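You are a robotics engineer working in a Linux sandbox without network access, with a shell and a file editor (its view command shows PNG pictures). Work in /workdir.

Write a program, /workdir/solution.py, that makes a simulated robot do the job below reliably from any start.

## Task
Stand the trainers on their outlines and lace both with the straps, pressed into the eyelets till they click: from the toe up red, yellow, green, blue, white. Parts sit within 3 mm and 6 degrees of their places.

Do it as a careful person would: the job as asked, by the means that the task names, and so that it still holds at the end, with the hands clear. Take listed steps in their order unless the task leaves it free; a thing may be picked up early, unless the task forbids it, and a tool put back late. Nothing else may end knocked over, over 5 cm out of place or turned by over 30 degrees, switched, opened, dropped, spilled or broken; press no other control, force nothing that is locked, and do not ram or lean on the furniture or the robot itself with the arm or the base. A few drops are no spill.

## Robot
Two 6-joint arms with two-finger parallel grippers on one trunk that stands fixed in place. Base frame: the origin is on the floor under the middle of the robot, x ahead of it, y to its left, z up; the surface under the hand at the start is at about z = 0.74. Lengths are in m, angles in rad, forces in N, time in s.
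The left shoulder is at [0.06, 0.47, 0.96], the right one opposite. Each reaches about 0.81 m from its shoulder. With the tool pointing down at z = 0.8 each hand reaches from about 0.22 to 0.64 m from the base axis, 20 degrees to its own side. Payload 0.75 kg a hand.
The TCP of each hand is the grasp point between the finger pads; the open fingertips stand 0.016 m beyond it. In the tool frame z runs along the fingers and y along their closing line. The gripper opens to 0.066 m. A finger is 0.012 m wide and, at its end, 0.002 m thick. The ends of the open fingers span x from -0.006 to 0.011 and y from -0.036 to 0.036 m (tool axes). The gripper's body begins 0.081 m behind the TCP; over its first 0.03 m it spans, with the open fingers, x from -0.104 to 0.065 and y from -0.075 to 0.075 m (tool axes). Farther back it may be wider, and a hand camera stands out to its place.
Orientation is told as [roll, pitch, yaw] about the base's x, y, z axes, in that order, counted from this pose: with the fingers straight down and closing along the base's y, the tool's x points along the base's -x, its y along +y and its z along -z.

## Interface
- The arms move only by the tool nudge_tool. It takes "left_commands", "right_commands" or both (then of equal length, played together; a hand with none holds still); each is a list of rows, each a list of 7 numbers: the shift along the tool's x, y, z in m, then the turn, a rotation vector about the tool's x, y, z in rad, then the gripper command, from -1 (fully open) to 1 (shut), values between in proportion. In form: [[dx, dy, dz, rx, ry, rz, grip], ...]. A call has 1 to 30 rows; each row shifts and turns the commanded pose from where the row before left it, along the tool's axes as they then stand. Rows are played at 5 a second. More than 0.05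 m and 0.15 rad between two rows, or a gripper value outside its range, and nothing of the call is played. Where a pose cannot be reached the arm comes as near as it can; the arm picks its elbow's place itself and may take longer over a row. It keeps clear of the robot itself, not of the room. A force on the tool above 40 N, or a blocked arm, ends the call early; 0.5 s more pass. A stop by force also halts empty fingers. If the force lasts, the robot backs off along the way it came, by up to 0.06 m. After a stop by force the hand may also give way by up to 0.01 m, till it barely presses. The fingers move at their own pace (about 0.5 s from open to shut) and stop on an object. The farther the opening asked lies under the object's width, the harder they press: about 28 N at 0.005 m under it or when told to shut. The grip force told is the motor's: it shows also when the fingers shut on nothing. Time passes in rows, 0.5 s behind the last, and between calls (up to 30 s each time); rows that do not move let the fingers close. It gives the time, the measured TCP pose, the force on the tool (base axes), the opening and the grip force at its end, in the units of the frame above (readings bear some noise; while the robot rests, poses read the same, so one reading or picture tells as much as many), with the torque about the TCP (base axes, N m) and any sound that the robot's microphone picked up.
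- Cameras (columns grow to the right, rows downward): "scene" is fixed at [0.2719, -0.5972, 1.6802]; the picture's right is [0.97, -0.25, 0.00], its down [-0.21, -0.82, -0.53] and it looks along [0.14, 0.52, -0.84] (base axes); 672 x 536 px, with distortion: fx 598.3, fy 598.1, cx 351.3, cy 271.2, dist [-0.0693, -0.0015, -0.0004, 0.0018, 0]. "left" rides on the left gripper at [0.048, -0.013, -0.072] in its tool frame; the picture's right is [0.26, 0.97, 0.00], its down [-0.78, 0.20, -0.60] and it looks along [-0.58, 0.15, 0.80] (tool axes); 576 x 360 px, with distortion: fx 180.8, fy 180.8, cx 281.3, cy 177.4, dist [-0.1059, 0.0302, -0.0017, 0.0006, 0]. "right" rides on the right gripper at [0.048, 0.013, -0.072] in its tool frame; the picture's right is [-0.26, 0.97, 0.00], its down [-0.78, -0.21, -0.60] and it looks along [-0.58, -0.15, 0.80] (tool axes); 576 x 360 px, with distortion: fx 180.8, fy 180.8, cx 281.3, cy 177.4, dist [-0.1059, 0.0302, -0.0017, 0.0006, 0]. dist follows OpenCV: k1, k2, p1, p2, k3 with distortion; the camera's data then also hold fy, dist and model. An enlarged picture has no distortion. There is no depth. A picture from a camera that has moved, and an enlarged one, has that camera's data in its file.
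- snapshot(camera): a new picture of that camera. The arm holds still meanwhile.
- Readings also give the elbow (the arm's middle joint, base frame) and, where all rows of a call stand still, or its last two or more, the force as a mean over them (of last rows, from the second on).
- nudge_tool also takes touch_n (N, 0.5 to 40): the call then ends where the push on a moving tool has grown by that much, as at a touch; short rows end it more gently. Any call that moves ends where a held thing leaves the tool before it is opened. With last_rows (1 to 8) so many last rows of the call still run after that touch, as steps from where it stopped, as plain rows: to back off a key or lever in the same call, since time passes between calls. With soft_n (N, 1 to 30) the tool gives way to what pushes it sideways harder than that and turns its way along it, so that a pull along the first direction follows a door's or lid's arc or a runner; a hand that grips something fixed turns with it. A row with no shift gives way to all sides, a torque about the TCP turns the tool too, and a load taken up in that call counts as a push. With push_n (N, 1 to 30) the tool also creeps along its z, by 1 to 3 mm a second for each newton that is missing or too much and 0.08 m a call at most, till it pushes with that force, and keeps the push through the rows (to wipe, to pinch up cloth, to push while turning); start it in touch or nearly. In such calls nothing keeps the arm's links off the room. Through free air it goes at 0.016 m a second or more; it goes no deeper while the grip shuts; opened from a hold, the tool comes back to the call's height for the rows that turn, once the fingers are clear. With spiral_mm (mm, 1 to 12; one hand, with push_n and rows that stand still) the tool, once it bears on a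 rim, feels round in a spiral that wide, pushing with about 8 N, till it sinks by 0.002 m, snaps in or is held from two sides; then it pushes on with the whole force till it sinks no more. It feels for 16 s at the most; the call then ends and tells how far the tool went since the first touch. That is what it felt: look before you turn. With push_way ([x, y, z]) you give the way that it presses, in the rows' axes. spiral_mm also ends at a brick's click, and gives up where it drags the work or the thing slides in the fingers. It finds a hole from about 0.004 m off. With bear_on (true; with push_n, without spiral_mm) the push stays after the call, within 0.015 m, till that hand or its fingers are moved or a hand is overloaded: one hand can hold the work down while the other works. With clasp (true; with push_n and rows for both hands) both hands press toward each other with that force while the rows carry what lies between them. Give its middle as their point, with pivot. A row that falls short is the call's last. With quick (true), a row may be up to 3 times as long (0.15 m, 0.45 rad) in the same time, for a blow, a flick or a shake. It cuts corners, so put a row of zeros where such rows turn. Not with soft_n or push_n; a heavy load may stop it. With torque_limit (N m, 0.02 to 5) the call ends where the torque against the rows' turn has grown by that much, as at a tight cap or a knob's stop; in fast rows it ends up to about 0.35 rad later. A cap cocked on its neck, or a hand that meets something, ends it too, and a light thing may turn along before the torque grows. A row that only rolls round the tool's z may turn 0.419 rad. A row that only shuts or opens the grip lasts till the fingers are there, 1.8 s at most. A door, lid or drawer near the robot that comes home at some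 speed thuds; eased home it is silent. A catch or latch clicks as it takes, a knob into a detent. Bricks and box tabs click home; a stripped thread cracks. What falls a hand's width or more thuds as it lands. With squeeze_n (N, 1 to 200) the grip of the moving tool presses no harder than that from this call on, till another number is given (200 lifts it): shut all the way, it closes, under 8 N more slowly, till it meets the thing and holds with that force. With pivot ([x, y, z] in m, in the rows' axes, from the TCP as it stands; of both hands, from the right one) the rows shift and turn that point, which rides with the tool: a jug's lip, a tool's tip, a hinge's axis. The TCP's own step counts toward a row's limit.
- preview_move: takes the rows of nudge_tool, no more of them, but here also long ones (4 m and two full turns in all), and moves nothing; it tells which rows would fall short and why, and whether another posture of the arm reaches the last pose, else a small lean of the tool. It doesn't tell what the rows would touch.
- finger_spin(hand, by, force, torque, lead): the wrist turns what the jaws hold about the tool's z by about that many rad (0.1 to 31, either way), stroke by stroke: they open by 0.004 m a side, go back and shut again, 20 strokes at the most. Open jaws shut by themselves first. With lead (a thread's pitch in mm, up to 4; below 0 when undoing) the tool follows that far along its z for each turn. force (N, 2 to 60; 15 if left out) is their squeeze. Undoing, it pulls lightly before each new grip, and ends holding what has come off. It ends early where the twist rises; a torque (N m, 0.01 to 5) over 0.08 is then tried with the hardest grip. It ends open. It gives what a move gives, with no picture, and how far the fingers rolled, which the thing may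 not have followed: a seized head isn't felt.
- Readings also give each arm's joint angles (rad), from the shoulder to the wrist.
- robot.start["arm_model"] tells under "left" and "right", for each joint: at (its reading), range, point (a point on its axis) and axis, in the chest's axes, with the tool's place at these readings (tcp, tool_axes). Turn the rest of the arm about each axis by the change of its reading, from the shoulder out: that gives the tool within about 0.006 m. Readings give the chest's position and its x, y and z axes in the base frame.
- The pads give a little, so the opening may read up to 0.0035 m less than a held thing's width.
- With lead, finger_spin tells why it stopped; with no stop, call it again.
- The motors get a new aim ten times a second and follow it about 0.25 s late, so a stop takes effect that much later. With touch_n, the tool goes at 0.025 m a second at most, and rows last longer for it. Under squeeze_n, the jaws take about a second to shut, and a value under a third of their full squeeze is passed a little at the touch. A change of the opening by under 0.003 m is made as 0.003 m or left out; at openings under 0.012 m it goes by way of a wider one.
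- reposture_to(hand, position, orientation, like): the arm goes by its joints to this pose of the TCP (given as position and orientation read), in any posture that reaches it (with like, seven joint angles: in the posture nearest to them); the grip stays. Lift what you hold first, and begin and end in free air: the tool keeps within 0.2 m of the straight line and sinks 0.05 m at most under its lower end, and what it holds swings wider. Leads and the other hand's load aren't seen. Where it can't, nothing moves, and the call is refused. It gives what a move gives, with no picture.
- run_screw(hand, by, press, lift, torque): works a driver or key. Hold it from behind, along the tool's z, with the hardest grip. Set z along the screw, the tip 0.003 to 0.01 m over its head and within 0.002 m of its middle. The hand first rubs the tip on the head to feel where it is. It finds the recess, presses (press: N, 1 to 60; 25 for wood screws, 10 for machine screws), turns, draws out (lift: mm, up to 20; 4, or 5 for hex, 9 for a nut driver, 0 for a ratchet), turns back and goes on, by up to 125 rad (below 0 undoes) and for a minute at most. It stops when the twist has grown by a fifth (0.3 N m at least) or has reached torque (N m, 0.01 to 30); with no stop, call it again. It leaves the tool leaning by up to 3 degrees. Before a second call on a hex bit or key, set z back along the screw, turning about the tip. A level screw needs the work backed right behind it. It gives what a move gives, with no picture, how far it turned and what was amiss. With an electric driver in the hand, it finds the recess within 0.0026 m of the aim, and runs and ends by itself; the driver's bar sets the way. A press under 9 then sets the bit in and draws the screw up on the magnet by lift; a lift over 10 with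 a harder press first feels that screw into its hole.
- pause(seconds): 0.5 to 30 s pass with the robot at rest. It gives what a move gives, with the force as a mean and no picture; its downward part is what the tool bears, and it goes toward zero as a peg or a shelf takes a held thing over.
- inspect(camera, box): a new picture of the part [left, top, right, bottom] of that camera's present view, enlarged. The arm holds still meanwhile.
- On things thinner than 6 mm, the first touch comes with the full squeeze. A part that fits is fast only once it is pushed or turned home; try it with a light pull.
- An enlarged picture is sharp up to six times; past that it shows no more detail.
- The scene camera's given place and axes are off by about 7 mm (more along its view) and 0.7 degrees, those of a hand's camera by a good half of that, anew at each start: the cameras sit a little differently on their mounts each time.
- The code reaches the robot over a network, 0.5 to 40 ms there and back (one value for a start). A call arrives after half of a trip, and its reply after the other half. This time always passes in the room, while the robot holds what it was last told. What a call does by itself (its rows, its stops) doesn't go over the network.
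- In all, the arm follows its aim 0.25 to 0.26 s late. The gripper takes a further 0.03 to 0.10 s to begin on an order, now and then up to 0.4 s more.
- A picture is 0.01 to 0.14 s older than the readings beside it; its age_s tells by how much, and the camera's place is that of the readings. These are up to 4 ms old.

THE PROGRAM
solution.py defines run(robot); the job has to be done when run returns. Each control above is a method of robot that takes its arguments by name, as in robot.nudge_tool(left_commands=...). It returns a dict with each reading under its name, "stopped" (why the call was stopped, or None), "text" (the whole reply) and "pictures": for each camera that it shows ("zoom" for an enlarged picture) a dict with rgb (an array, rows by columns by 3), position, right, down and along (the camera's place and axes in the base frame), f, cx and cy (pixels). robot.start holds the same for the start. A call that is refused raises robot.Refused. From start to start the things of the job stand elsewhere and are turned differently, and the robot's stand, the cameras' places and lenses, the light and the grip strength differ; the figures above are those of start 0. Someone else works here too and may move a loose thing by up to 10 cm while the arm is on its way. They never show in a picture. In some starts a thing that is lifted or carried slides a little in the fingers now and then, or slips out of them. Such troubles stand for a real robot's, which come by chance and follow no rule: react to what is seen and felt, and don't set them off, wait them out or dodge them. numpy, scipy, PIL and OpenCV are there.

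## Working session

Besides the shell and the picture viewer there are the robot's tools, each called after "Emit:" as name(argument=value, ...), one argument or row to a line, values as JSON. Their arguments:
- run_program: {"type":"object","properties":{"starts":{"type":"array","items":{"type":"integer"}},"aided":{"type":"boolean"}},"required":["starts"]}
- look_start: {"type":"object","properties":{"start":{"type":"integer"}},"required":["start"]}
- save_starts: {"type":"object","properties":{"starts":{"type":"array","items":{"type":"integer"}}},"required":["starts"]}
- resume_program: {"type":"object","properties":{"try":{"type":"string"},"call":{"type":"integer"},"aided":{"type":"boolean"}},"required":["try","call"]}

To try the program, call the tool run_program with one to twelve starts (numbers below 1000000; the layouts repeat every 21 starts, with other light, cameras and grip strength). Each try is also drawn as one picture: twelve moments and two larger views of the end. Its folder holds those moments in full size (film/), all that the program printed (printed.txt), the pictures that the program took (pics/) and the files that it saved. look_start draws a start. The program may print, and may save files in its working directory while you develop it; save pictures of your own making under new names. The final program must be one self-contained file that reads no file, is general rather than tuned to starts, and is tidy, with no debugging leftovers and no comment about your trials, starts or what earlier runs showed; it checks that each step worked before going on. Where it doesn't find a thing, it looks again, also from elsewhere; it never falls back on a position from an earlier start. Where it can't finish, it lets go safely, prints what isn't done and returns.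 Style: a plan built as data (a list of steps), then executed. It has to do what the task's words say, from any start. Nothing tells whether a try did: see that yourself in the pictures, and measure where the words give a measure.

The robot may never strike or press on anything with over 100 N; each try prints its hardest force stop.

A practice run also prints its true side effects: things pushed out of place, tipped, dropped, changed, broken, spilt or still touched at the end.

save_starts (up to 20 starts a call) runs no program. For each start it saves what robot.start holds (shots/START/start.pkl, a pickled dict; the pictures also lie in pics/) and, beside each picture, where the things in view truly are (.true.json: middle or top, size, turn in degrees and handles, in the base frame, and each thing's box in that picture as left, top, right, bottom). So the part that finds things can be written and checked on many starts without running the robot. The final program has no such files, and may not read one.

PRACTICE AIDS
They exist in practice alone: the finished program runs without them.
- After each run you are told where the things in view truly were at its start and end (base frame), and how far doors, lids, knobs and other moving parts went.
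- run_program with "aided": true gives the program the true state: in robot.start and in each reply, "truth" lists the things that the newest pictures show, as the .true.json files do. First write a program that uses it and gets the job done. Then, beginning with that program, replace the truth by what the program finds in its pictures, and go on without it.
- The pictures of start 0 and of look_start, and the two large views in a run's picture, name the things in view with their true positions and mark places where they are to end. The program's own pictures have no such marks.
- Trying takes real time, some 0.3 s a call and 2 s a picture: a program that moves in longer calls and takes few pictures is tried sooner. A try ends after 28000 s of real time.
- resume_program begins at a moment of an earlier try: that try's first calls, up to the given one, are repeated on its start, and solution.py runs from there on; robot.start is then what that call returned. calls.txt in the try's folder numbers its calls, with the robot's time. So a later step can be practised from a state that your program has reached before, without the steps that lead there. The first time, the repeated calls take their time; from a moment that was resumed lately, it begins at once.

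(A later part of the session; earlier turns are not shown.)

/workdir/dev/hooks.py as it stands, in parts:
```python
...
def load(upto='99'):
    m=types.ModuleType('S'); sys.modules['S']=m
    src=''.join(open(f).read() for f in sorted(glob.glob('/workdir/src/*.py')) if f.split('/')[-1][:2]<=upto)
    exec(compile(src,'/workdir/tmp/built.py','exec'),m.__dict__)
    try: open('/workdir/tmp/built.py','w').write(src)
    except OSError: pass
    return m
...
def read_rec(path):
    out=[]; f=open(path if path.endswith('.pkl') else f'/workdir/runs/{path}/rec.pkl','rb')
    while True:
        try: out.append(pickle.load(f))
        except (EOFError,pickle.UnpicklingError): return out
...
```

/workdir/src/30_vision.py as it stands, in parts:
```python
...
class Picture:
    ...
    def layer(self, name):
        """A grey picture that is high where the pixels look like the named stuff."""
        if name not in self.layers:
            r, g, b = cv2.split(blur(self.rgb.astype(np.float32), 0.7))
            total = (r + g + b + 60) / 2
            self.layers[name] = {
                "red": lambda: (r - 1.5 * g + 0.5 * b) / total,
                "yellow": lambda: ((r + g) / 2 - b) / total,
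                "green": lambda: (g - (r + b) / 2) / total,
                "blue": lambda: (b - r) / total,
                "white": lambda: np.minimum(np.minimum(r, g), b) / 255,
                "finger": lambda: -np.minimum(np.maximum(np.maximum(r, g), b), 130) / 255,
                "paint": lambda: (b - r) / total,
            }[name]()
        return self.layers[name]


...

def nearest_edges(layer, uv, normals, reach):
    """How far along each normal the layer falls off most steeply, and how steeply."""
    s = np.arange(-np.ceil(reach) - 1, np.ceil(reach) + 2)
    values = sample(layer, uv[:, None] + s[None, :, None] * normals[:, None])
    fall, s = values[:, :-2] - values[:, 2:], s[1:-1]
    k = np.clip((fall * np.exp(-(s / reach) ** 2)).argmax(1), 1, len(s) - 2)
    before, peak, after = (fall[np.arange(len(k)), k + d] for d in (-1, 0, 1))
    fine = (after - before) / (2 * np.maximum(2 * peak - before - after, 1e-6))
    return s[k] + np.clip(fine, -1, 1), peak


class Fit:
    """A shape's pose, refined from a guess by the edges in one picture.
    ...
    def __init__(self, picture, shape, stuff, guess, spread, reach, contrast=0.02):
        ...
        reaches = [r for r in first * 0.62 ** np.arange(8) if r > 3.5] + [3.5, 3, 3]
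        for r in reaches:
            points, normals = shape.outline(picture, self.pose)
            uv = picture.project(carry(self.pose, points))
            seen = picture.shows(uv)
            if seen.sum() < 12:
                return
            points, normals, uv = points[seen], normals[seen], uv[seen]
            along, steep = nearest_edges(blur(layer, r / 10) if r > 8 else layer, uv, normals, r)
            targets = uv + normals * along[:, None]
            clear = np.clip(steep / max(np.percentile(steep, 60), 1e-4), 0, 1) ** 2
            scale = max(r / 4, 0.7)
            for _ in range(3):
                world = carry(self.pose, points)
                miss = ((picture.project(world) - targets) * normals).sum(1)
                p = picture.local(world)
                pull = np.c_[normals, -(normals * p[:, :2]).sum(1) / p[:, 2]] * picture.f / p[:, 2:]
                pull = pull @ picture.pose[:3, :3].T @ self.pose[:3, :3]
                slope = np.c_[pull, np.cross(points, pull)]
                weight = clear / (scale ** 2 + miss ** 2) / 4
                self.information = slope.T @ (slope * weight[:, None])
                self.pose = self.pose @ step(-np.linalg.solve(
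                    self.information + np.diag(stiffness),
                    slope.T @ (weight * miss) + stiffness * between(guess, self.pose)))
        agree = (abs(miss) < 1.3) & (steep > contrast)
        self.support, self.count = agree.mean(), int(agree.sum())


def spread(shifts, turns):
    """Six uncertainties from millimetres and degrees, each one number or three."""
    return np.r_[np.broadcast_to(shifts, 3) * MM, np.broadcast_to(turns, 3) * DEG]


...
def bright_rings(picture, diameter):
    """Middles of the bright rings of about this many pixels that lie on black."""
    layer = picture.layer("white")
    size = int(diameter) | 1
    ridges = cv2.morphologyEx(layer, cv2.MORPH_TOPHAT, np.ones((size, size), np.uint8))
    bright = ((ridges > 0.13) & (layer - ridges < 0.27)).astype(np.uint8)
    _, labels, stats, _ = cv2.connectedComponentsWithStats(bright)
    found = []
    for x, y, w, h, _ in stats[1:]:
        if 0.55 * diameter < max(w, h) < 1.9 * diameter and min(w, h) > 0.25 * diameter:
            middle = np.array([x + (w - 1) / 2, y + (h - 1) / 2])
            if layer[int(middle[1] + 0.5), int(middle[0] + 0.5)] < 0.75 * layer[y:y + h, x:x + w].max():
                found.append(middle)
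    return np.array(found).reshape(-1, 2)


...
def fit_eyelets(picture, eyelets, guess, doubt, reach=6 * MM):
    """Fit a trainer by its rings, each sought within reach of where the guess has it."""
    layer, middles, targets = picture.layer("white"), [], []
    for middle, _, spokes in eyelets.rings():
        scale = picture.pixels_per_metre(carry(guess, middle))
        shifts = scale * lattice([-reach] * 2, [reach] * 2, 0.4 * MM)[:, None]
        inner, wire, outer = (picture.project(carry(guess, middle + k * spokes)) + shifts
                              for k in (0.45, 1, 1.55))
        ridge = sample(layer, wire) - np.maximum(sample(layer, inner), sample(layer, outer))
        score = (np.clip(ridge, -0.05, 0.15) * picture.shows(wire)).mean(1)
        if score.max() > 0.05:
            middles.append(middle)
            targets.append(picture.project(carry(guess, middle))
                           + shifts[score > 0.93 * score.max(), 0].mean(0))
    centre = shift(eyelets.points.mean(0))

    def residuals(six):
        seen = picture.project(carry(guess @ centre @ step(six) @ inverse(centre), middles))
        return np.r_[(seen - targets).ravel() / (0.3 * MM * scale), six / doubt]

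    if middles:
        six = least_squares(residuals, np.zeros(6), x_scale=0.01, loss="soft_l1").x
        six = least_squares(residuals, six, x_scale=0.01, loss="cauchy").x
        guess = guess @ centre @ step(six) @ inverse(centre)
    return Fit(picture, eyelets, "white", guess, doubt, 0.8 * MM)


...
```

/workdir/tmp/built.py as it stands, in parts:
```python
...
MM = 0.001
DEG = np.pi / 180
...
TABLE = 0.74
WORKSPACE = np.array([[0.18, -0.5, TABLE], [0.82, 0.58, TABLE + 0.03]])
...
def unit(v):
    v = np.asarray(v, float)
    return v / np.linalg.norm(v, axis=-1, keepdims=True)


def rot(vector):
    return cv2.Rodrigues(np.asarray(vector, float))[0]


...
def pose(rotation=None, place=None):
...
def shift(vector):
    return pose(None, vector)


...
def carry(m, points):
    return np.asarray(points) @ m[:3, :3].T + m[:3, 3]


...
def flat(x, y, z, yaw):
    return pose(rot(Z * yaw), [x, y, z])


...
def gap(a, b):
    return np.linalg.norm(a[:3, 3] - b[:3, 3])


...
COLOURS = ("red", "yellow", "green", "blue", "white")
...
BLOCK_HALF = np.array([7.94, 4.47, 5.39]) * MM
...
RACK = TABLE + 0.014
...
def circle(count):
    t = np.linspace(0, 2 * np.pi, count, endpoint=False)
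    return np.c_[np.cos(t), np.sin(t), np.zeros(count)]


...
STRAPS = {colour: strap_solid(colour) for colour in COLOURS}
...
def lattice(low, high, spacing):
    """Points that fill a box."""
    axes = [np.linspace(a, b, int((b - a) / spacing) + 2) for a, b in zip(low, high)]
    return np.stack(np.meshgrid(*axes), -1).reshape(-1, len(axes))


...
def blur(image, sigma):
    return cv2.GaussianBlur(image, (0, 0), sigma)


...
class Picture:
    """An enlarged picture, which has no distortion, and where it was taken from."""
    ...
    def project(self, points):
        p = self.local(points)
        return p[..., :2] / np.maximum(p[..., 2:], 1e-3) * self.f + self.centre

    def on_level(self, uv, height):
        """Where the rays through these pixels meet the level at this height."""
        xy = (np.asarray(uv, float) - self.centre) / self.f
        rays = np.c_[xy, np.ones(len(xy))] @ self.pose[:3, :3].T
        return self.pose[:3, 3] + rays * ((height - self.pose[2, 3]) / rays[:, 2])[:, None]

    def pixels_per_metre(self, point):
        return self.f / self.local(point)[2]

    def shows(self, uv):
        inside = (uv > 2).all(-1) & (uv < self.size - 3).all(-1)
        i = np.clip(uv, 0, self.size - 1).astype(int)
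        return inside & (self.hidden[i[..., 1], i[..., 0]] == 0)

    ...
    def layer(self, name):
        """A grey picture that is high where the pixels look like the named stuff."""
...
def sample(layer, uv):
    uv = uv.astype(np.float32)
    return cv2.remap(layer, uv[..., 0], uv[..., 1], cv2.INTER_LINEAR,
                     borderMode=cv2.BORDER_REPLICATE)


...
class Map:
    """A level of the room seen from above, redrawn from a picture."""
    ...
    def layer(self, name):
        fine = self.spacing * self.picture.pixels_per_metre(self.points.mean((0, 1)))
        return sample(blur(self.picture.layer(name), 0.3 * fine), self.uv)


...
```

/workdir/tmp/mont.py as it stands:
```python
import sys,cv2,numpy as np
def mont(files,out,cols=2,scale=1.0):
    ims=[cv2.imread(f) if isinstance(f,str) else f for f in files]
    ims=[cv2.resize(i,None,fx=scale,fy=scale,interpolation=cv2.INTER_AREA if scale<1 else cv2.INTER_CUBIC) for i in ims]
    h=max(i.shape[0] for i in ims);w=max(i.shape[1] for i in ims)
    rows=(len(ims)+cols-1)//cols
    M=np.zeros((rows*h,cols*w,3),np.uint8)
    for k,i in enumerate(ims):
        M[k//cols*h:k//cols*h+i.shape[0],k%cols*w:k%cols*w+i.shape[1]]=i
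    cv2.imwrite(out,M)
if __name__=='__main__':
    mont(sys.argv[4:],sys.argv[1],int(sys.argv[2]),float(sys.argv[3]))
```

View /workdir/tmp/m.png

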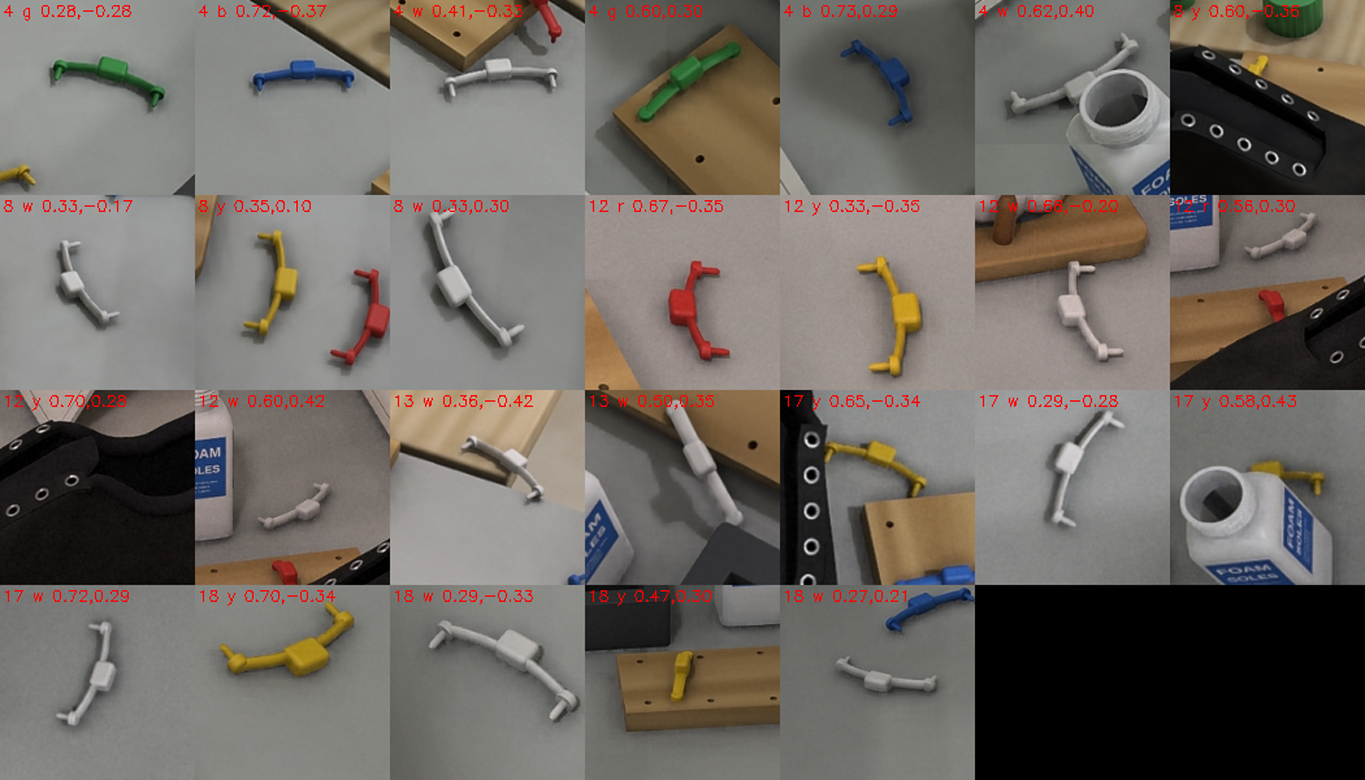

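```bash
cd /workdir; cat > src/60_spotting.py <<'E'
# --------------------------------------------------------- the table's top

RESTS = np.array([flat(0, 0, TABLE + BLOCK_HALF[1], yaw) @ pose(rot(X * 90 * DEG))
                  for yaw in np.arange(0, 360, 8) * DEG]
                 + [flat(0, 0, RACK, yaw) for yaw in np.arange(0, 180, 7.5) * DEG])


def square(size):
    return np.ones((int(size) | 1,) * 2, np.uint8)


def is_lying(strap):
    return abs(strap[..., 2, 1]) > 0.7


def colour_at(picture, uv):
    levels = {colour: sample(picture.layer(colour), uv[None])[0, 0] for colour in COLOURS}
    levels["white"] = 0.2
    return max(levels, key=levels.get)


def spot_straps(picture, colour, near, radius):
    """For each thin thing of this colour near a point: a score and the likeliest poses at rest."""
    scale = picture.pixels_per_metre(near)
    ridges = cv2.morphologyEx(picture.layer(colour), cv2.MORPH_TOPHAT, square(0.022 * scale))
    ridges = np.minimum(ridges / (0.16 if colour == "white" else 0.3), 1) * (picture.hidden == 0)
    heat = blur(ridges, 3 * MM * scale)
    peaks = np.argwhere((heat == cv2.dilate(heat, square(0.014 * scale))) & (heat > 0.25))[:, ::-1]
    peaks = peaks[np.linalg.norm((picture.on_level(peaks, TABLE) - near)[:, :2], axis=1) < radius]
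    ridges = blur(ridges, 0.5 * MM * scale)
    middles = np.array([lump.mean(0) for lump in STRAPS[colour].lumps])
    middles = np.array([carry(rest, middles) for rest in RESTS])
    blocks = middles[:, 0]
    nudges = lattice([-5 * MM] * 2, [5 * MM] * 2, 1.7 * MM) * scale
    weights = np.ones(middles.shape[:2])
    weights[np.ix_(~is_lying(RESTS), [2, 7])] = 0
    found = []
    for peak in peaks:
        if colour_at(picture, peak) != colour:
            continue
        places = picture.on_level(np.tile(peak, (len(RESTS), 1)), blocks[:, 2])
        inside = picture.project(middles + (places - blocks)[:, None])
        along = unit(inside[:, [1]] - inside[:, [6]]) * 8 * MM * scale
        across = along[..., ::-1] * [1, -1]
        band = inside[:, [3, 4, 8, 9]]
        beside = np.hstack([band + across, band - across, inside[:, [1]] + along, inside[:, [6]] - along])
        on, off = (sample(ridges, (uv.reshape(1, -1, 2) + nudges[:, None])).reshape(len(nudges), *uv.shape[:2])
                   for uv in (inside, beside))
        scores = (on * weights).sum(2) / weights.sum(1) - off.mean(2)
        best = np.argsort(-scores.max(0))[:4]
        places = picture.on_level(peak + nudges[scores.argmax(0)[best]], blocks[best, 2])
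        found.append((scores.max(), [shift(p - blocks[k]) @ RESTS[k] for p, k in zip(places, best)]))
    found.sort(key=lambda entry: -entry[0])
    return [(score, poses) for k, (score, poses) in enumerate(found)
            if score > 0.2 and all(gap(poses[0], other[0]) > 0.03 for _, other in found[:k])]


class Ground:
    """How high things may stand, judged by where the scene camera sees bare table or wood."""

    LOW, HIGH, SPACING = np.array([0.0, -0.7]), np.array([1.0, 0.8]), 5 * MM

    def __init__(self, picture, board):
        self.picture = picture
        r, g, b = cv2.split(np.log(blur(picture.rgb.astype(np.float32), 2) + 10))
        tones = np.dstack([g, r - b, g - (r + b) / 2])
        slope = np.max([np.hypot(*np.gradient(layer)) for layer in (r, g, b)], axis=0)
        smooth = (slope < 0.009) & (picture.hidden == 0)
        count, patch = cv2.connectedComponents(
            cv2.morphologyEx(smooth.astype(np.uint8), cv2.MORPH_OPEN, square(5)), connectivity=4)
        area = np.bincount(patch.ravel())
        tone = np.array([np.bincount(patch.ravel(), layer.ravel()) / area for layer in cv2.split(tones)]).T
        uv = picture.project(carry(board, lattice([-0.3, -0.2, -0.012], [-0.2, 0.2, -0.012], 0.01)))
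        column, row = uv[picture.shows(uv)].astype(int).T
        table = tone[1 + np.bincount(patch[row, column], minlength=count)[1:].argmax()]
        alike = (area > 1500) & (abs(tone - table - [-0.3, 0, 0]) < [0.42, 0.04, 0.02]).all(1)
        alike[0] = False
        wood = (abs(tones - table - [-0.1, 0.52, 0.06]) < [0.6, 0.3, 0.055]).all(2)
        wood = cv2.morphologyEx(wood.astype(np.uint8), cv2.MORPH_OPEN, square(9))
        self.table = cv2.dilate(alike[patch].astype(np.uint8), square(7))
        self.bare = cv2.morphologyEx(self.table | wood, cv2.MORPH_CLOSE, square(31))
        cells = np.stack(np.meshgrid(*(np.arange(a, b, self.SPACING) for a, b in zip(self.LOW, self.HIGH)), 0), -1)[:, :, 0]
        self.heights = np.full(cells.shape[:2], 0.15, np.float32)
        for height in np.arange(0.142, 0.01, -0.01):
            self.heights[self.sees(self.bare, cells + Z * (TABLE + height))] = height
        self.heights[self.sees(self.table, cells + Z * TABLE)] = 0

    def sees(self, mask, points):
        uv = self.picture.project(points).astype(np.float32)
        return cv2.remap(mask, uv[..., 0], uv[..., 1], cv2.INTER_NEAREST) > 0

    def surrounds(self, point):
        """The share of bare ground in a ring round a point."""
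        return self.sees(self.bare, (point + np.vstack([circle(24) * 0.025, circle(24) * 0.045]))[None]).mean()
E
cat > tmp/sp.py <<'E'
import sys; sys.path.insert(0,'/workdir/dev')
from hooks import *; import json
S=load()
def scene(path):
    d=pickle.load(open(path,'rb')); p=S.Picture(d,d['pose']); p.hidden=d['hidden']; return p
def truth(s): return json.load(open(f'/workdir/shots/{s}/pics/000_scene.true.json'))['things']
out=[]
for s in (4,8,12,13,17,18):
    p=scene(sorted(glob.glob(f'runs/015_start{s}/scene*.pkl'))[-1]); t0=time.time(); line=''
    G=S.Ground(p,S.flat(.56,-.03,.7525,0)); t1=time.time()
    for c in S.COLOURS:
        T=[t for t in truth(s) if t['name'].startswith(c+' lace')]
        fs=S.spot_straps(p,c,S.WORKSPACE.mean(0),.62); line+=f' | {c[0]}'
        for sc,ps in fs:
            m=S.carry(ps[0],[0,0,.0032]); d=[np.hypot(*(m-t['centre'])[:2]) for t in T]; su=G.surrounds(m)
            if d and min(d)<.03: t=T.pop(np.argmin(d)); line+=f' {sc:.2f}/{su:.1f}'
            elif su>.35: line+=f' F{sc:.2f}/{su:.1f}@{m[0]:.2f},{m[1]:.2f}'
        for t in T: line+=f" MISS{t['centre'][:2]}"
    print(s,f'{t1-t0:.1f} {time.time()-t1:.1f}s',line)
    M=S.Map(p,G.LOW,G.HIGH,.74,.0025); im=cv2.remap(p.rgb[...,::-1],*cv2.split(M.uv.astype(np.float32)),1)
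    H=cv2.resize(cv2.applyColorMap((G.heights/.15*255).astype(np.uint8),cv2.COLORMAP_JET),im.shape[1::-1],interpolation=0)
    cv2.imwrite(f'tmp/fl{s}.png',np.rot90((.6*im+.4*H).astype(np.uint8))[40:-20,::-1]); out.append(f'tmp/fl{s}.png')
mont(out,'tmp/m.png',2,1)
E
python tmp/sp.py
```

```text
4 1.5 4.4s  | r 0.96/0.9 0.94/1.0 | y 0.97/1.0 0.91/0.9 F0.59/1.0@0.28,-0.15 F0.52/0.6@0.48,-0.18 F0.38/1.0@0.61,-0.33 F0.34/0.4@0.64,-0.54 F0.32/0.4@0.60,-0.51 F0.31/0.8@0.39,-0.08 F0.28/0.9@0.39,0.03 F0.28/0.4@1.02,0.02 F0.27/1.0@0.39,-0.16 F0.25/0.6@0.42,-0.10 F0.25/0.8@0.61,0.33 F0.24/0.6@0.42,0.02 F0.22/1.0@0.43,0.27 | g 0.98/0.5 0.98/1.0 F0.45/0.6@0.70,-0.50 F0.23/0.5@0.61,-0.50 | b 0.97/1.0 0.91/0.1 F0.75/0.6@0.43,-0.54 F0.67/0.4@0.56,0.42 F0.46/0.4@0.49,0.58 F0.38/0.5@0.50,0.60 F0.31/0.4@0.53,0.40 | w 0.79/0.7 F0.75/0.4@0.57,0.47 0.69/0.8 F0.67/0.4@0.69,0.42 F0.65/0.5@1.06,-0.06 F0.64/0.4@0.85,0.34 F0.62/1.0@0.68,-0.42 F0.61/1.0@0.70,-0.40 F0.59/0.6@0.46,0.36 F0.59/1.0@0.75,-0.42 F0.58/0.4@0.39,0.42 F0.58/0.4@0.61,-0.19 F0.57/0.9@0.61,-0.41 F0.57/0.8@0.42,-0.38 F0.56/0.8@0.58,-0.43 F0.55/0.4@0.65,-0.21 F0.55/0.5@0.52,0.42 F0.53/0.7@0.41,0.65 F0.51/0.4@0.75,0.03 F0.50/1.0@0.53,-0.44 F0.50/0.6@0.53,-0.52 F0.49/0.4@0.48,-0.53 F0.48/0.5@0.47,-0.56 F0.47/0.8@0.44,-0.34 F0.47/0.8@0.72,-0.45 F0.45/1.0@0.36,-0.52 F0.45/0.9@0.40,-0.44 F0.43/0.5@0.51,-0.54 F0.41/0.6@0.43,-0.55 F0.41/0.9@0.43,-0.46 F0.41/0.7@0.65,-0.46 F0.40/0.5@0.78,-0.28 F0.40/0.4@0.22,0.24 F0.39/0.4@0.68,-0.55 F0.35/0.9@0.46,-0.48 F0.35/0.4@0.52,0.47 F0.35/0.5@0.43,0.59 F0.35/0.5@0.87,-0.34 F0.35/1.0@0.34,0.18 F0.33/0.7@0.61,0.35 F0.33/0.5@0.51,0.25 F0.32/0.6@0.89,-0.45 F0.32/0.6@0.48,0.24 F0.31/1.0@0.80,-0.43 F0.31/0.5@0.67,0.62 F0.30/0.9@0.34,0.31 F0.30/1.0@0.28,-0.19 F0.27/0.6@0.58,-0.51 F0.26/0.4@0.48,0.57 F0.24/0.9@0.38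,0.29 F0.23/1.0@0.29,-0.26 F0.21/0.4@0.48,0.65 F0.20/0.4@0.31,0.43
8 1.1 3.8s  | r 0.92/1.0 | y 0.91/1.0 F0.49/0.4@0.47,-0.16 F0.47/0.4@0.73,0.03 F0.47/0.4@0.73,-0.11 0.42/0.4 F0.42/0.4@0.65,-0.52 F0.42/0.5@0.47,-0.05 F0.40/0.4@0.70,-0.17 F0.39/0.6@0.67,-0.06 F0.30/0.8@0.41,-0.10 F0.29/0.5@0.51,0.27 F0.28/0.5@0.61,-0.50 F0.27/1.0@0.45,-0.38 F0.25/0.8@0.45,-0.34 F0.23/0.7@0.42,0.02 F0.23/0.7@0.44,0.27 F0.22/0.4@0.50,-0.05 | g 0.98/1.0 0.95/1.0 F0.54/0.8@0.71,-0.51 F0.28/0.7@0.61,-0.42 F0.25/0.5@0.61,-0.48 | b 0.98/1.0 0.97/0.7 F0.89/0.6@0.43,-0.53 F0.50/0.5@0.55,0.43 F0.50/0.5@0.52,0.41 | w 0.83/1.0 F0.82/0.5@0.45,-0.29 F0.81/0.4@0.55,0.47 F0.75/0.4@0.90,0.30 F0.72/0.5@0.44,0.13 F0.71/0.5@0.70,0.39 F0.70/0.4@0.75,-0.11 F0.70/0.4@0.73,-0.41 F0.66/0.4@0.72,0.20 F0.65/0.4@0.77,0.34 F0.65/0.4@0.69,0.45 F0.64/0.5@0.82,0.33 F0.62/0.4@0.48,-0.17 F0.60/0.7@0.47,0.36 0.58/1.0 F0.56/0.6@0.69,-0.42 F0.56/0.4@0.75,-0.03 F0.55/0.5@0.55,-0.55 F0.54/0.7@0.79,-0.41 F0.53/0.6@0.54,0.38 F0.51/0.9@0.73,-0.44 F0.49/0.4@0.50,-0.06 F0.49/1.0@0.32,0.32 F0.48/0.9@0.66,-0.45 F0.48/0.7@0.59,-0.41 F0.47/0.5@0.46,-0.54 F0.45/0.4@0.84,-0.37 F0.44/0.4@0.52,0.43 F0.44/0.5@0.56,0.42 F0.43/1.0@0.54,-0.44 F0.43/1.0@0.44,-0.43 F0.41/0.5@0.49,-0.51 F0.40/0.9@0.40,-0.45 F0.40/0.7@0.59,0.37 F0.38/0.7@0.73,0.31 F0.36/0.5@0.38,-0.50 F0.35/0.7@0.57,-0.51 F0.34/1.0@0.38,0.09 F0.34/0.6@0.67,-0.50 F0.32/0.7@0.58,-0.53 F0.32/1.0@0.34,0.10 F0.30/0.9@0.57,-0.45 F0.29/0.6@0.85,-0.41 F0.25/1.0@0.64,0.29
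12 0.8 3.3s  | r 0.80/1.0 0.65/0.6 | y 0.86/0.9 F0.66/0.7@0.59,0.32 F0.54/0.6@0.46,-0.17 F0.54/0.5@0.66,-0.16 F0.49/0.4@0.78,-0.14 F0.48/0.4@0.72,-0.12 F0.48/0.5@0.48,0.22 F0.44/0.8@0.49,0.28 F0.44/0.5@0.61,-0.53 F0.42/0.8@0.43,0.28 F0.39/0.4@0.43,-0.05 F0.34/0.9@0.72,-0.20 F0.33/0.5@0.63,-0.50 F0.32/0.4@0.77,-0.52 F0.31/1.0@0.38,0.05 F0.26/0.5@0.60,-0.56 F0.25/0.9@0.39,-0.03 F0.25/0.5@0.79,-0.49 F0.24/1.0@0.61,-0.35 F0.21/0.6@0.51,-0.18 MISS[0.697, 0.283] | g 0.94/1.0 0.87/1.0 F0.59/1.0@0.31,0.07 F0.56/1.0@0.33,-0.08 | b 0.98/1.0 0.90/0.9 F0.83/0.4@0.46,-0.54 F0.65/0.6@0.42,-0.53 | w F0.84/0.6@0.54,-0.54 F0.79/0.7@0.59,-0.43 F0.79/0.5@0.46,0.19 F0.77/0.5@0.77,-0.14 F0.76/1.0@0.53,-0.43 0.76/0.9 F0.75/1.0@0.46,-0.43 F0.71/0.5@0.77,-0.18 F0.71/0.4@0.50,-0.54 F0.68/0.5@0.50,0.32 F0.62/0.6@0.55,0.32 F0.61/0.9@0.60,0.35 F0.59/0.4@0.57,0.48 F0.55/0.7@0.51,-0.50 F0.52/0.4@0.81,-0.48 F0.51/0.4@0.45,0.34 F0.51/0.4@0.38,0.38 F0.51/0.4@0.56,-0.16 F0.48/0.5@0.61,0.32 F0.48/0.4@0.38,0.47 F0.47/1.0@0.57,-0.34 F0.46/0.4@0.52,-0.16 F0.46/0.4@0.54,0.35 F0.46/0.4@0.39,0.55 F0.46/1.0@0.31,0.08 F0.43/0.6@0.77,-0.47 F0.43/0.8@0.82,-0.42 F0.43/0.5@0.63,-0.49 F0.42/1.0@0.51,-0.46 F0.39/0.6@0.73,-0.44 F0.39/0.7@0.43,-0.51 F0.38/0.5@0.44,0.08 F0.37/0.7@0.68,-0.46 F0.37/0.8@0.45,-0.49 F0.34/0.4@0.86,0.32 F0.33/0.4@0.79,0.26 F0.33/1.0@0.32,-0.05 F0.33/1.0@0.33,-0.09 F0.32/0.6@0.65,-0.43 F0.31/0.7@0.68,-0.56 F0.30/0.4@0.86,0.38 F0.29/0.5@0.85,-0.44 MISS[0.602, 0.416]
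13 1.3 4.1s  | r 0.94/0.1 0.93/1.0 | y 0.98/0.5 0.95/1.0 F0.61/0.5@0.44,-0.17 F0.53/0.9@0.35,0.30 F0.50/0.6@0.40,-0.10 F0.48/0.4@0.71,0.02 F0.42/1.0@0.61,-0.33 F0.31/1.0@0.43,-0.36 F0.30/0.5@0.60,-0.51 F0.30/0.9@0.38,-0.16 F0.29/1.0@0.43,-0.39 F0.28/0.8@0.38,0.02 F0.25/0.4@0.48,0.06 | g 0.98/1.0 0.91/0.7 F0.44/0.4@0.52,0.47 F0.28/0.5@0.60,-0.52 | b 0.96/1.0 0.95/0.9 F0.76/0.5@0.38,0.40 F0.69/0.6@0.43,-0.55 F0.59/0.7@0.44,-0.52 F0.42/0.4@0.51,0.41 | w 0.86/0.6 F0.78/0.4@0.54,0.46 F0.76/0.4@0.46,0.12 0.75/0.8 F0.67/1.0@0.71,-0.39 F0.64/0.4@0.66,-0.26 F0.61/0.9@0.61,-0.42 F0.60/1.0@0.71,-0.46 F0.60/0.5@0.44,0.35 F0.60/0.4@0.88,0.31 F0.60/0.4@0.58,-0.22 F0.59/0.4@0.54,0.37 F0.59/1.0@0.67,-0.43 F0.59/0.5@0.58,0.40 F0.58/0.5@0.83,0.32 F0.57/0.4@0.53,0.40 F0.57/0.4@0.63,-0.24 F0.57/0.8@0.53,0.32 F0.54/0.4@0.75,0.33 F0.51/0.5@0.38,0.39 F0.51/1.0@0.74,-0.42 F0.50/0.6@0.36,-0.51 F0.49/0.6@0.53,-0.52 F0.49/0.9@0.38,-0.48 F0.48/0.4@0.68,0.42 F0.47/0.6@0.49,-0.52 F0.47/0.5@0.51,-0.55 F0.47/0.4@0.68,0.39 F0.46/0.6@0.69,0.35 F0.45/0.6@0.64,-0.50 F0.45/0.4@0.85,-0.40 F0.44/0.5@0.42,-0.54 F0.44/1.0@0.41,-0.40 F0.44/0.8@0.59,-0.45 F0.42/1.0@0.43,-0.44 F0.42/1.0@0.52,-0.46 F0.37/0.5@0.51,0.46 F0.37/0.5@0.78,-0.34 F0.37/0.5@0.47,0.23 F0.36/0.9@0.56,-0.46 F0.35/1.0@0.48,-0.46 F0.34/0.5@0.55,-0.57 F0.33/1.0@0.79,-0.43 F0.32/0.7@0.57,0.35 F0.29/1.0@0.35,0.13 F0.27/0.9@0.34,0.30 F0.27/0.9@0.26,-0.34 F0.25/0.8@0.62,0.39 F0.24/0.5@0.77,0.21 F0.24/0.7@0.63,0.30 F0.21/0.5@0.47,-0.18
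17 0.8 3.3s  | r 0.94/1.0 0.90/1.0 | y 0.96/0.6 0.65/0.5 F0.54/0.5@0.66,-0.55 F0.45/0.6@0.51,0.10 F0.39/0.5@0.73,-0.10 F0.32/0.6@0.62,-0.52 F0.23/0.9@0.61,0.27 F0.23/0.8@0.57,-0.33 F0.22/1.0@0.59,-0.40 F0.21/1.0@0.46,-0.34 | g 0.98/1.0 0.97/1.0 F0.43/0.4@0.38,0.48 F0.42/0.9@0.71,-0.47 F0.26/0.7@0.61,-0.48 F0.24/0.7@0.64,-0.47 | b F0.92/0.5@0.43,-0.53 0.92/1.0 0.92/1.0 F0.79/0.4@0.38,0.41 F0.61/0.7@0.46,-0.50 | w F0.94/0.5@0.44,0.03 F0.93/0.4@0.48,-0.02 F0.92/0.4@0.45,0.07 0.90/1.0 F0.82/0.5@0.54,0.09 F0.82/0.6@0.56,-0.53 F0.81/0.4@0.54,-0.01 0.78/1.0 F0.70/0.4@0.79,0.20 F0.69/0.5@0.68,-0.00 F0.68/0.4@0.57,0.41 F0.66/0.4@0.39,0.40 F0.64/0.4@0.89,0.22 F0.62/0.9@0.61,-0.41 F0.61/0.4@0.69,0.39 F0.60/0.6@0.53,-0.50 F0.60/0.4@0.38,0.50 F0.56/0.5@0.52,0.39 F0.54/0.6@0.70,-0.52 F0.53/0.4@0.69,0.43 F0.50/0.4@0.51,-0.55 F0.50/1.0@0.71,-0.41 F0.50/0.8@0.64,-0.43 F0.50/0.4@0.65,0.08 F0.49/0.5@0.58,0.53 F0.49/0.5@0.56,-0.30 F0.48/1.0@0.64,-0.40 F0.47/0.4@0.63,-0.32 F0.47/0.6@0.75,-0.06 F0.47/0.4@0.43,-0.55 F0.46/0.4@0.77,0.11 F0.45/0.6@0.57,0.56 F0.45/1.0@0.54,-0.43 F0.44/1.0@0.46,-0.43 F0.44/0.5@0.84,-0.42 F0.42/0.4@0.50,0.54 F0.42/0.9@0.58,-0.42 F0.40/0.7@0.68,0.36 F0.40/0.7@0.49,-0.31 F0.39/0.6@0.59,-0.56 F0.39/0.8@0.66,-0.45 F0.38/1.0@0.42,-0.45 F0.38/1.0@0.48,-0.46 F0.38/0.4@0.39,-0.56 F0.37/0.4@0.63,-0.55 F0.37/0.4@0.24,-0.41 F0.34/0.7@0.48,-0.49 F0.34/0.6@0.75,-0.10 F0.33/0.6@0.37,-0.50 F0.33/0.9@0.81,-0.41 F0.32/0.4@0.70,0.08 F0.32/0.7@0.46,0.35 F0.31/1.0@0.69,-0.48 F0.31/1.0@0.37,-0.09 F0.30/1.0@0.73,-0.47 F0.28/1.0@0.76,-0.42 F0.26/0.8@0.50,0.11 F0.25/0.5@0.61,-0.49 F0.25/0.5@0.53,0.58 F0.23/1.0@0.33,0.14 F0.20/1.0@0.79,-0.48
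18 0.8 3.2s  | r 0.95/0.8 0.87/1.0 | y 0.94/0.8 0.88/1.0 F0.53/0.6@0.66,-0.13 F0.52/0.4@0.78,-0.11 F0.50/1.0@0.44,-0.35 F0.49/0.6@0.46,-0.14 F0.49/0.4@0.72,-0.09 F0.47/0.5@0.42,0.09 F0.42/0.4@0.62,-0.50 F0.42/0.5@0.61,0.26 F0.33/0.4@0.43,-0.02 F0.33/0.9@0.72,-0.16 F0.31/0.7@0.43,0.32 | g 0.95/1.0 0.89/0.9 F0.21/0.5@0.72,-0.43 | b 0.97/1.0 0.88/1.0 F0.56/1.0@0.44,-0.38 F0.21/0.5@0.42,-0.51 | w 0.96/1.0 F0.84/0.5@0.62,0.26 F0.77/1.0@0.46,-0.41 F0.73/1.0@0.55,-0.40 F0.71/0.5@0.77,-0.13 0.71/1.0 F0.70/0.6@0.75,0.30 F0.68/0.4@0.71,0.26 F0.66/0.5@0.52,0.38 F0.63/0.5@0.57,0.23 F0.62/0.4@0.77,-0.08 F0.59/0.5@0.77,-0.19 F0.56/0.4@0.55,-0.50 F0.52/1.0@0.61,0.37 F0.52/0.6@0.83,-0.41 F0.49/0.4@0.81,-0.21 F0.49/0.6@0.78,-0.41 F0.48/0.4@0.70,-0.10 F0.48/0.4@0.58,-0.12 F0.48/1.0@0.30,0.18 F0.46/0.4@0.53,-0.13 F0.44/0.6@0.77,-0.23 F0.41/0.7@0.49,-0.47 F0.41/0.8@0.70,-0.41 F0.41/0.6@0.74,0.36 F0.39/0.7@0.42,-0.47 F0.39/0.8@0.52,-0.46 F0.38/0.6@0.57,0.42 F0.37/0.7@0.74,-0.41 F0.37/0.7@0.46,-0.48 F0.36/1.0@0.29,-0.25 F0.36/0.4@0.46,-0.51 F0.32/0.6@0.64,-0.48 F0.32/0.4@0.93,-0.28 F0.29/1.0@0.38,-0.25 F0.27/0.4@0.86,0.43 F0.26/0.5@0.86,-0.40 F0.22/0.9@0.71,-0.33 F0.20/0.9@0.68,-0.35 F0.20/0.4@0.67,-0.50
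```

View /workdir/tmp/m.png

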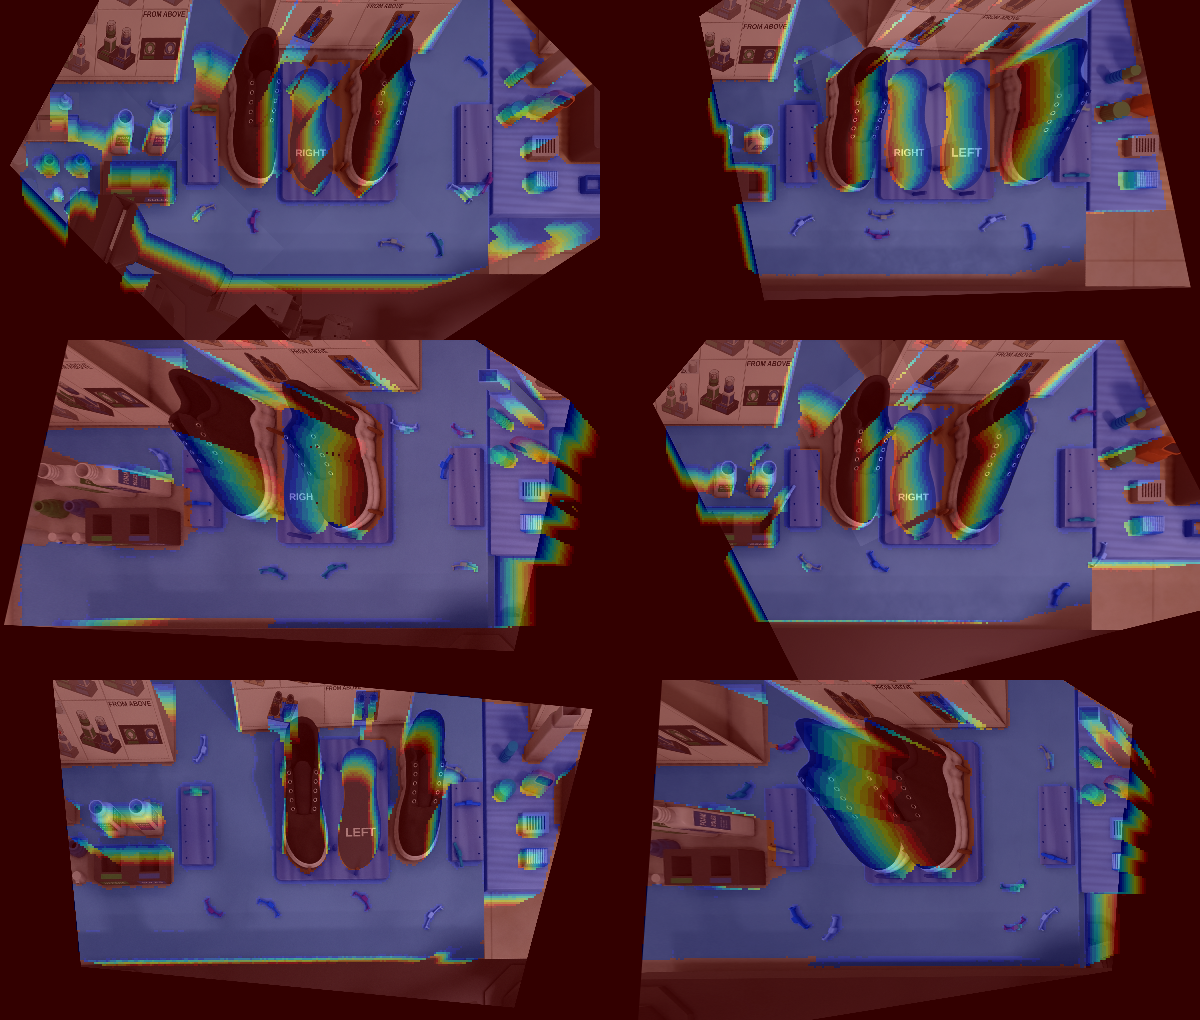

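```bash
cd /workdir; python - <<'E'
p='src/60_spotting.py'; s=open(p).read()
a=s.index("def spot_straps"); b=s.index("class Ground")
s=s[:a]+'''def spot_straps(picture, colour, near, radius):
    """For each thin thing of this colour near a point: a score and the likeliest poses at rest."""
    scale = picture.pixels_per_metre(near)
    ridges = cv2.morphologyEx(picture.layer(colour), cv2.MORPH_TOPHAT, square(0.022 * scale))
    ridges *= picture.hidden == 0
    faint = 0.07 if colour == "white" else 0.2
    heat = blur(cv2.morphologyEx(np.minimum(ridges / faint, 2), cv2.MORPH_OPEN, square(3.5 * MM * scale)),
                3 * MM * scale)
    peaks = np.argwhere((heat == cv2.dilate(heat, square(0.014 * scale))) & (heat > 0.5))[:, ::-1]
    peaks = peaks[np.linalg.norm((picture.on_level(peaks, TABLE) - near)[:, :2], axis=1) < radius]
    ridges = blur(ridges, 0.4 * MM * scale)
    middles = np.array([lump.mean(0) for lump in STRAPS[colour].lumps])
    middles = np.array([carry(rest, middles) for rest in RESTS]) + Z * (colour == "white") * 2 * MM
    blocks = middles[:, 0]
    nudges = lattice([-4 * MM] * 2, [4 * MM] * 2, 1.2 * MM) * scale
    weights = np.ones(middles.shape[:2])
    weights[np.ix_(~is_lying(RESTS), [2, 7])] = 0
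    found = []
    for peak in peaks:
        if colour_at(picture, peak) != colour:
            continue
        places = picture.on_level(np.tile(peak, (len(RESTS), 1)), blocks[:, 2])
        inside = picture.project(middles + (places - blocks)[:, None])
        along = unit(inside[:, [1]] - inside[:, [6]]) * 8 * MM * scale
        across = along[..., ::-1] * [1, -1]
        band = inside[:, [4, 9]]
        beside = np.hstack([band + across, band - across, inside[:, [1]] + along, inside[:, [6]] - along])
        on, off = (sample(ridges, uv.reshape(1, -1, 2) + nudges[:, None]).reshape(len(nudges), *uv.shape[:2])
                   for uv in (inside, beside))
        full = 0.7 * ridges[peak[1], peak[0]] + 0.1 * faint
        on, off = np.minimum(on / full, 1), np.minimum(off / full, 1)
        scores = (on * weights).sum(2) / weights.sum(1) - 0.7 * off.mean(2) - 0.3 * off.max(2)
        best = np.argsort(-scores.max(0))[:4]
        places = picture.on_level(peak + nudges[scores.argmax(0)[best]], blocks[best, 2])
        found.append((scores.max(), [shift(p - blocks[k]) @ RESTS[k] for p, k in zip(places, best)]))
    found.sort(key=lambda entry: -entry[0])
    return [(score, poses) for k, (score, poses) in enumerate(found)
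            if score > 0.3 and all(gap(poses[0], other[0]) > 0.03 for _, other in found[:k])]


'''+s[b:]
open(p,'w').write(s)
E
cat > tmp/sp.py <<'E'
import sys; sys.path.insert(0,'/workdir/dev')
from hooks import *; import json
S=load()
def scene(path):
    d=pickle.load(open(path,'rb')); p=S.Picture(d,d['pose']); p.hidden=d['hidden']; return p
def truth(s): return json.load(open(f'/workdir/shots/{s}/pics/000_scene.true.json'))['things']
for s in (4,8,12,13,17,18):
    p=scene(sorted(glob.glob(f'runs/015_start{s}/scene*.pkl'))[-1]); t0=time.time(); line=''
    G=S.Ground(p,S.flat(.56,-.03,.7525,0)); t1=time.time()
    for c in S.COLOURS:
        T=[t for t in truth(s) if t['name'].startswith(c+' lace')]
        fs=S.spot_straps(p,c,S.WORKSPACE.mean(0),.62); line+=f' | {c[0]}'; nf=0
        for sc,ps in fs:
            m=S.carry(ps[0],[0,0,.0032]); d=[np.hypot(*(m-t['centre'])[:2]) for t in T]; su=G.surrounds(m)
            if d and min(d)<.03: t=T.pop(np.argmin(d)); line+=f' {sc:.2f}/{su:.1f}'
            elif su>.35 and m[0]<.8 and not(.38<m[0]<.74 and -.17<m[1]<.11) and sc>.5 and nf<3: nf+=1; line+=f' F{sc:.2f}/{su:.1f}@{m[0]:.2f},{m[1]:.2f}'
        for t in T: line+=f" MISS{t['centre'][:2]}"
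    print(s,f'{time.time()-t1:.1f}s',line)
E
python tmp/sp.py
```

```text
4 3.7s  | r 0.98/1.0 0.97/0.9 | y 0.98/1.0 0.97/0.9 F0.72/0.6@0.48,-0.18 | g 0.99/1.0 0.97/0.5 | b 0.98/1.0 0.97/0.1 F0.84/0.4@0.56,0.42 F0.72/0.6@0.43,-0.54 | w F0.90/1.0@0.43,-0.46 F0.73/0.4@0.69,0.39 F0.73/0.4@0.67,-0.54 0.71/0.7 0.71/0.8
8 3.3s  | r 0.98/1.0 | y 0.97/1.0 F0.56/0.8@0.45,-0.33 0.36/0.4 | g 0.98/1.0 0.98/1.0 | b 0.99/1.0 0.98/0.7 F0.91/0.6@0.43,-0.53 F0.73/0.7@0.44,-0.50 F0.60/0.5@0.52,0.41 | w 0.90/1.0 F0.81/0.4@0.55,0.47 F0.80/1.0@0.42,-0.45 F0.80/1.0@0.52,-0.44 0.51/1.0
12 3.2s  | r 0.97/0.9 0.70/0.6 | y 0.97/0.9 F0.76/0.5@0.77,-0.52 F0.68/0.4@0.77,-0.14 F0.61/0.5@0.48,0.22 MISS[0.697, 0.283] | g 0.96/1.0 0.87/1.0 F0.59/1.0@0.31,0.07 | b 0.99/1.0 0.97/0.9 F0.51/0.6@0.42,-0.53 | w F0.82/0.4@0.50,-0.54 0.79/0.9 F0.77/0.5@0.46,0.19 F0.70/0.7@0.60,-0.44 MISS[0.602, 0.416]
13 4.3s  | r 0.97/0.1 0.95/1.0 | y 0.99/0.5 0.97/1.0 F0.54/1.0@0.43,-0.39 F0.53/1.0@0.61,-0.33 | g 0.98/1.0 0.94/0.7 | b 0.97/1.0 0.97/0.9 F0.75/0.6@0.43,-0.55 F0.62/0.8@0.24,-0.32 F0.62/0.7@0.44,-0.52 | w 0.86/0.6 F0.74/0.4@0.54,0.37 F0.74/0.4@0.45,0.12 F0.73/0.5@0.78,-0.34 0.66/0.9
17 3.4s  | r 0.97/1.0 0.97/1.0 | y 0.98/0.7 0.64/0.5 F0.60/0.9@0.61,0.27 F0.57/0.5@0.66,-0.55 F0.57/1.0@0.46,-0.34 | g 0.97/1.0 0.97/1.0 | b 0.96/1.0 0.95/1.0 F0.90/0.5@0.43,-0.53 F0.74/0.4@0.38,0.41 F0.63/0.7@0.46,-0.50 | w F0.86/0.5@0.79,0.20 0.82/1.0 F0.82/0.6@0.56,-0.53 F0.81/0.4@0.64,-0.21 0.70/1.0
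18 2.8s  | r 0.99/1.0 0.96/0.8 | y 0.99/1.0 0.94/0.8 F0.73/0.4@0.78,-0.11 F0.65/0.6@0.62,0.27 F0.56/1.0@0.44,-0.33 | g 0.99/0.9 0.96/1.0 F0.85/0.4@0.39,0.56 F0.64/1.0@0.62,0.39 | b 0.99/1.0 0.95/1.0 | w 0.92/1.0 F0.90/0.4@0.62,0.25 F0.74/0.4@0.71,0.26 0.72/1.0 F0.71/0.6@0.58,-0.49
```

```bash
cd /workdir; python - <<'E'
p='src/30_vision.py'; s=open(p).read()
s=s.replace('''"white": lambda: np.minimum(np.minimum(r, g), b) / 255,''','''"white": lambda: (np.minimum(np.minimum(r, g), b) - 1.5 * np.maximum(r - b - total / 8, 0)) / 255,
                "metal": lambda: np.minimum(np.minimum(r, g), b) / 255,''')
s=s.replace('''layer = picture.layer("white")
    size = int(diameter)''','''layer = picture.layer("metal")
    size = int(diameter)''').replace('picture.layer("white"), [], []','picture.layer("metal"), [], []').replace('Fit(picture, eyelets, "white"','Fit(picture, eyelets, "metal"')
s=s.replace('''def nearest_edges(layer, uv, normals, reach):
    """How far along each normal the layer falls off most steeply, and how steeply."""''','''def nearest_edges(layer, uv, normals, reach, shaded):
    """How far along each normal the layer falls off most steeply, and how steeply.

    A shaded thing may also be darker than what lies behind it.
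    """''')
s=s.replace('''s[1:-1]
    k =''','''s[1:-1]
    if shaded:
        fall = np.maximum(fall, -0.8 * fall)
    k =''')
s=s.replace('''            along, steep = nearest_edges(blur(layer, r / 10) if r > 8 else layer, uv, normals, r)''','''            along, steep = nearest_edges(blur(layer, r / 10) if r > 8 else layer, uv, normals, r,
                                         stuff == "white")''')
s=s.replace('''        agree = (abs(miss) < 1.3) & (steep > contrast)
''','''        tangents = normals[:, ::-1] * [1, -1]
        askew = abs(sample(layer, (targets + tangents)[None]) - sample(layer, (targets - tangents)[None]))[0]
        agree = (abs(miss) < 1.3) & (steep > contrast) & (askew < 0.7 * steep)
''')
open(p,'w').write(s)
p='src/60_spotting.py'; s=open(p).read()
s=s.replace("full = 0.7 * ridges[peak[1], peak[0]] + 0.1 * faint","full = 0.55 * ridges[peak[1], peak[0]] + 0.1 * faint")
s=s.replace('''class Ground:''','''def fit_resting(picture, colour, guess, reach=2.5 * MM):
    doubt = spread([5, 8, 5], [4, 8, 3]) if is_lying(guess) else spread([5, 5, 8], [4, 6, 8])
    return Fit(picture, STRAPS[colour], colour, guess, doubt, reach)


class Ground:''')
open(p,'w').write(s)
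E
cat > tmp/sp.py <<'E'
import sys; sys.path.insert(0,'/workdir/dev')
from hooks import *; import json
S=load()
def scene(path):
    d=pickle.load(open(path,'rb')); p=S.Picture(d,d['pose']); p.hidden=d['hidden']; return p
def truth(s): return json.load(open(f'/workdir/shots/{s}/pics/000_scene.true.json'))['things']
for s in (4,8,12,13,17,18):
    p=scene(sorted(glob.glob(f'runs/015_start{s}/scene*.pkl'))[-1]); t0=time.time(); line=''
    G=S.Ground(p,S.flat(.56,-.03,.7525,0)); t1=time.time()
    for c in sys.argv[1:]:
        T=[t for t in truth(s) if t['name'].startswith(c+' lace')]
        fs=S.spot_straps(p,c,S.WORKSPACE.mean(0),.62); line+=f' | {c[0]}'; F=[]
        for sc,ps in fs:
            m=S.carry(ps[0],[0,0,.0032]); d=[np.hypot(*(m-t['centre'])[:2]) for t in T]; su=G.surrounds(m)
            sup=lambda: max(S.fit_resting(p,c,g).support for g in ps[:3])
            if d and min(d)<.03: t=T.pop(np.argmin(d)); line+=f' {sc:.2f}/{sup():.2f}'
            elif m[0]<.8 and not(.38<m[0]<.74 and -.17<m[1]<.11) and sc>.5 and len(F)<12: F.append((sup(),sc,su,m))
        for u,sc,su,m in sorted(F,key=lambda f:-f[0]-f[1])[:2]: line+=f' F{sc:.2f}/{u:.2f}/{su:.1f}@{m[0]:.2f},{m[1]:.2f}'
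        for t in T: line+=f" MISS{t['centre'][:2]}"
    print(s,f'{time.time()-t1:.1f}s',line)
E
python tmp/sp.py white blue
```

```text
4 5.1s  | w 0.73/0.68 0.64/0.43 F0.73/0.51/0.4@0.69,0.43 F0.84/0.36/0.0@0.77,-0.12 | b 0.98/0.98 0.97/0.85 F0.86/0.34/0.4@0.56,0.42 F0.61/0.39/0.4@0.39,0.41
8 4.6s  | w 0.94/0.79 0.56/0.58 F0.88/0.53/1.0@0.52,-0.44 F0.88/0.44/1.0@0.44,-0.45 | b 0.98/0.89 0.97/0.94 F0.91/0.43/0.6@0.43,-0.53 F0.64/0.29/0.5@0.52,0.41
12 4.4s  | w 0.87/0.75 0.51/0.36 F0.63/0.57/0.9@0.55,-0.45 F0.92/0.27/0.5@0.46,0.19 | b 0.99/0.92 0.96/0.84 F0.94/0.50/0.0@0.52,0.46 F0.77/0.37/0.1@0.40,0.42
13 5.4s  | w 0.84/0.63 0.46/0.40 F0.72/0.62/0.5@0.78,-0.34 F0.75/0.42/0.8@0.64,-0.46 | b 0.97/0.81 0.97/0.91 F0.68/0.69/0.5@0.38,0.40 F0.69/0.36/0.3@0.54,0.42
17 5.4s  | w 0.85/0.84 0.70/0.91 F0.83/0.47/0.4@0.80,0.20 F0.93/0.38/0.3@0.46,-0.22 | b 0.96/0.94 0.95/0.87 F0.92/0.54/0.5@0.43,-0.53 F0.83/0.48/0.4@0.38,0.41
18 4.7s  | w 0.93/0.66 0.76/0.74 F0.81/0.43/0.0@0.78,0.53 F0.80/0.38/0.0@0.74,0.46 | b 0.98/0.77 0.94/0.83 F0.78/0.41/0.2@0.40,0.46 F0.72/0.35/0.1@0.55,0.50
```

```bash
cd /workdir; grep -l push_n runs/*/calls.txt; cat > tmp/q.py <<'E'
import sys; sys.path.insert(0,'/workdir/dev')
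from hooks import *
for f in glob.glob('runs/01[0-4]_start0/rec.pkl'):
    R=read_rec(f)
    for k,(n,kw,r) in enumerate(R):
        if 'push_n' in kw: print(f,k,{a:b for a,b in kw.items() if 'commands' not in a},len(kw.get('right_commands',kw.get('left_commands'))),r['stopped'],r.get('heard'),r['t'],r['right_position'],r['right_orientation'],r['right_contact_force'],'\n   ',[l for l in r['text'].split('\n') if not any(l.startswith(x) for x in('left','right','chest','t:'))])
E
python tmp/q.py | cut -c1-420 | head -30
```

```text
(no output)
```

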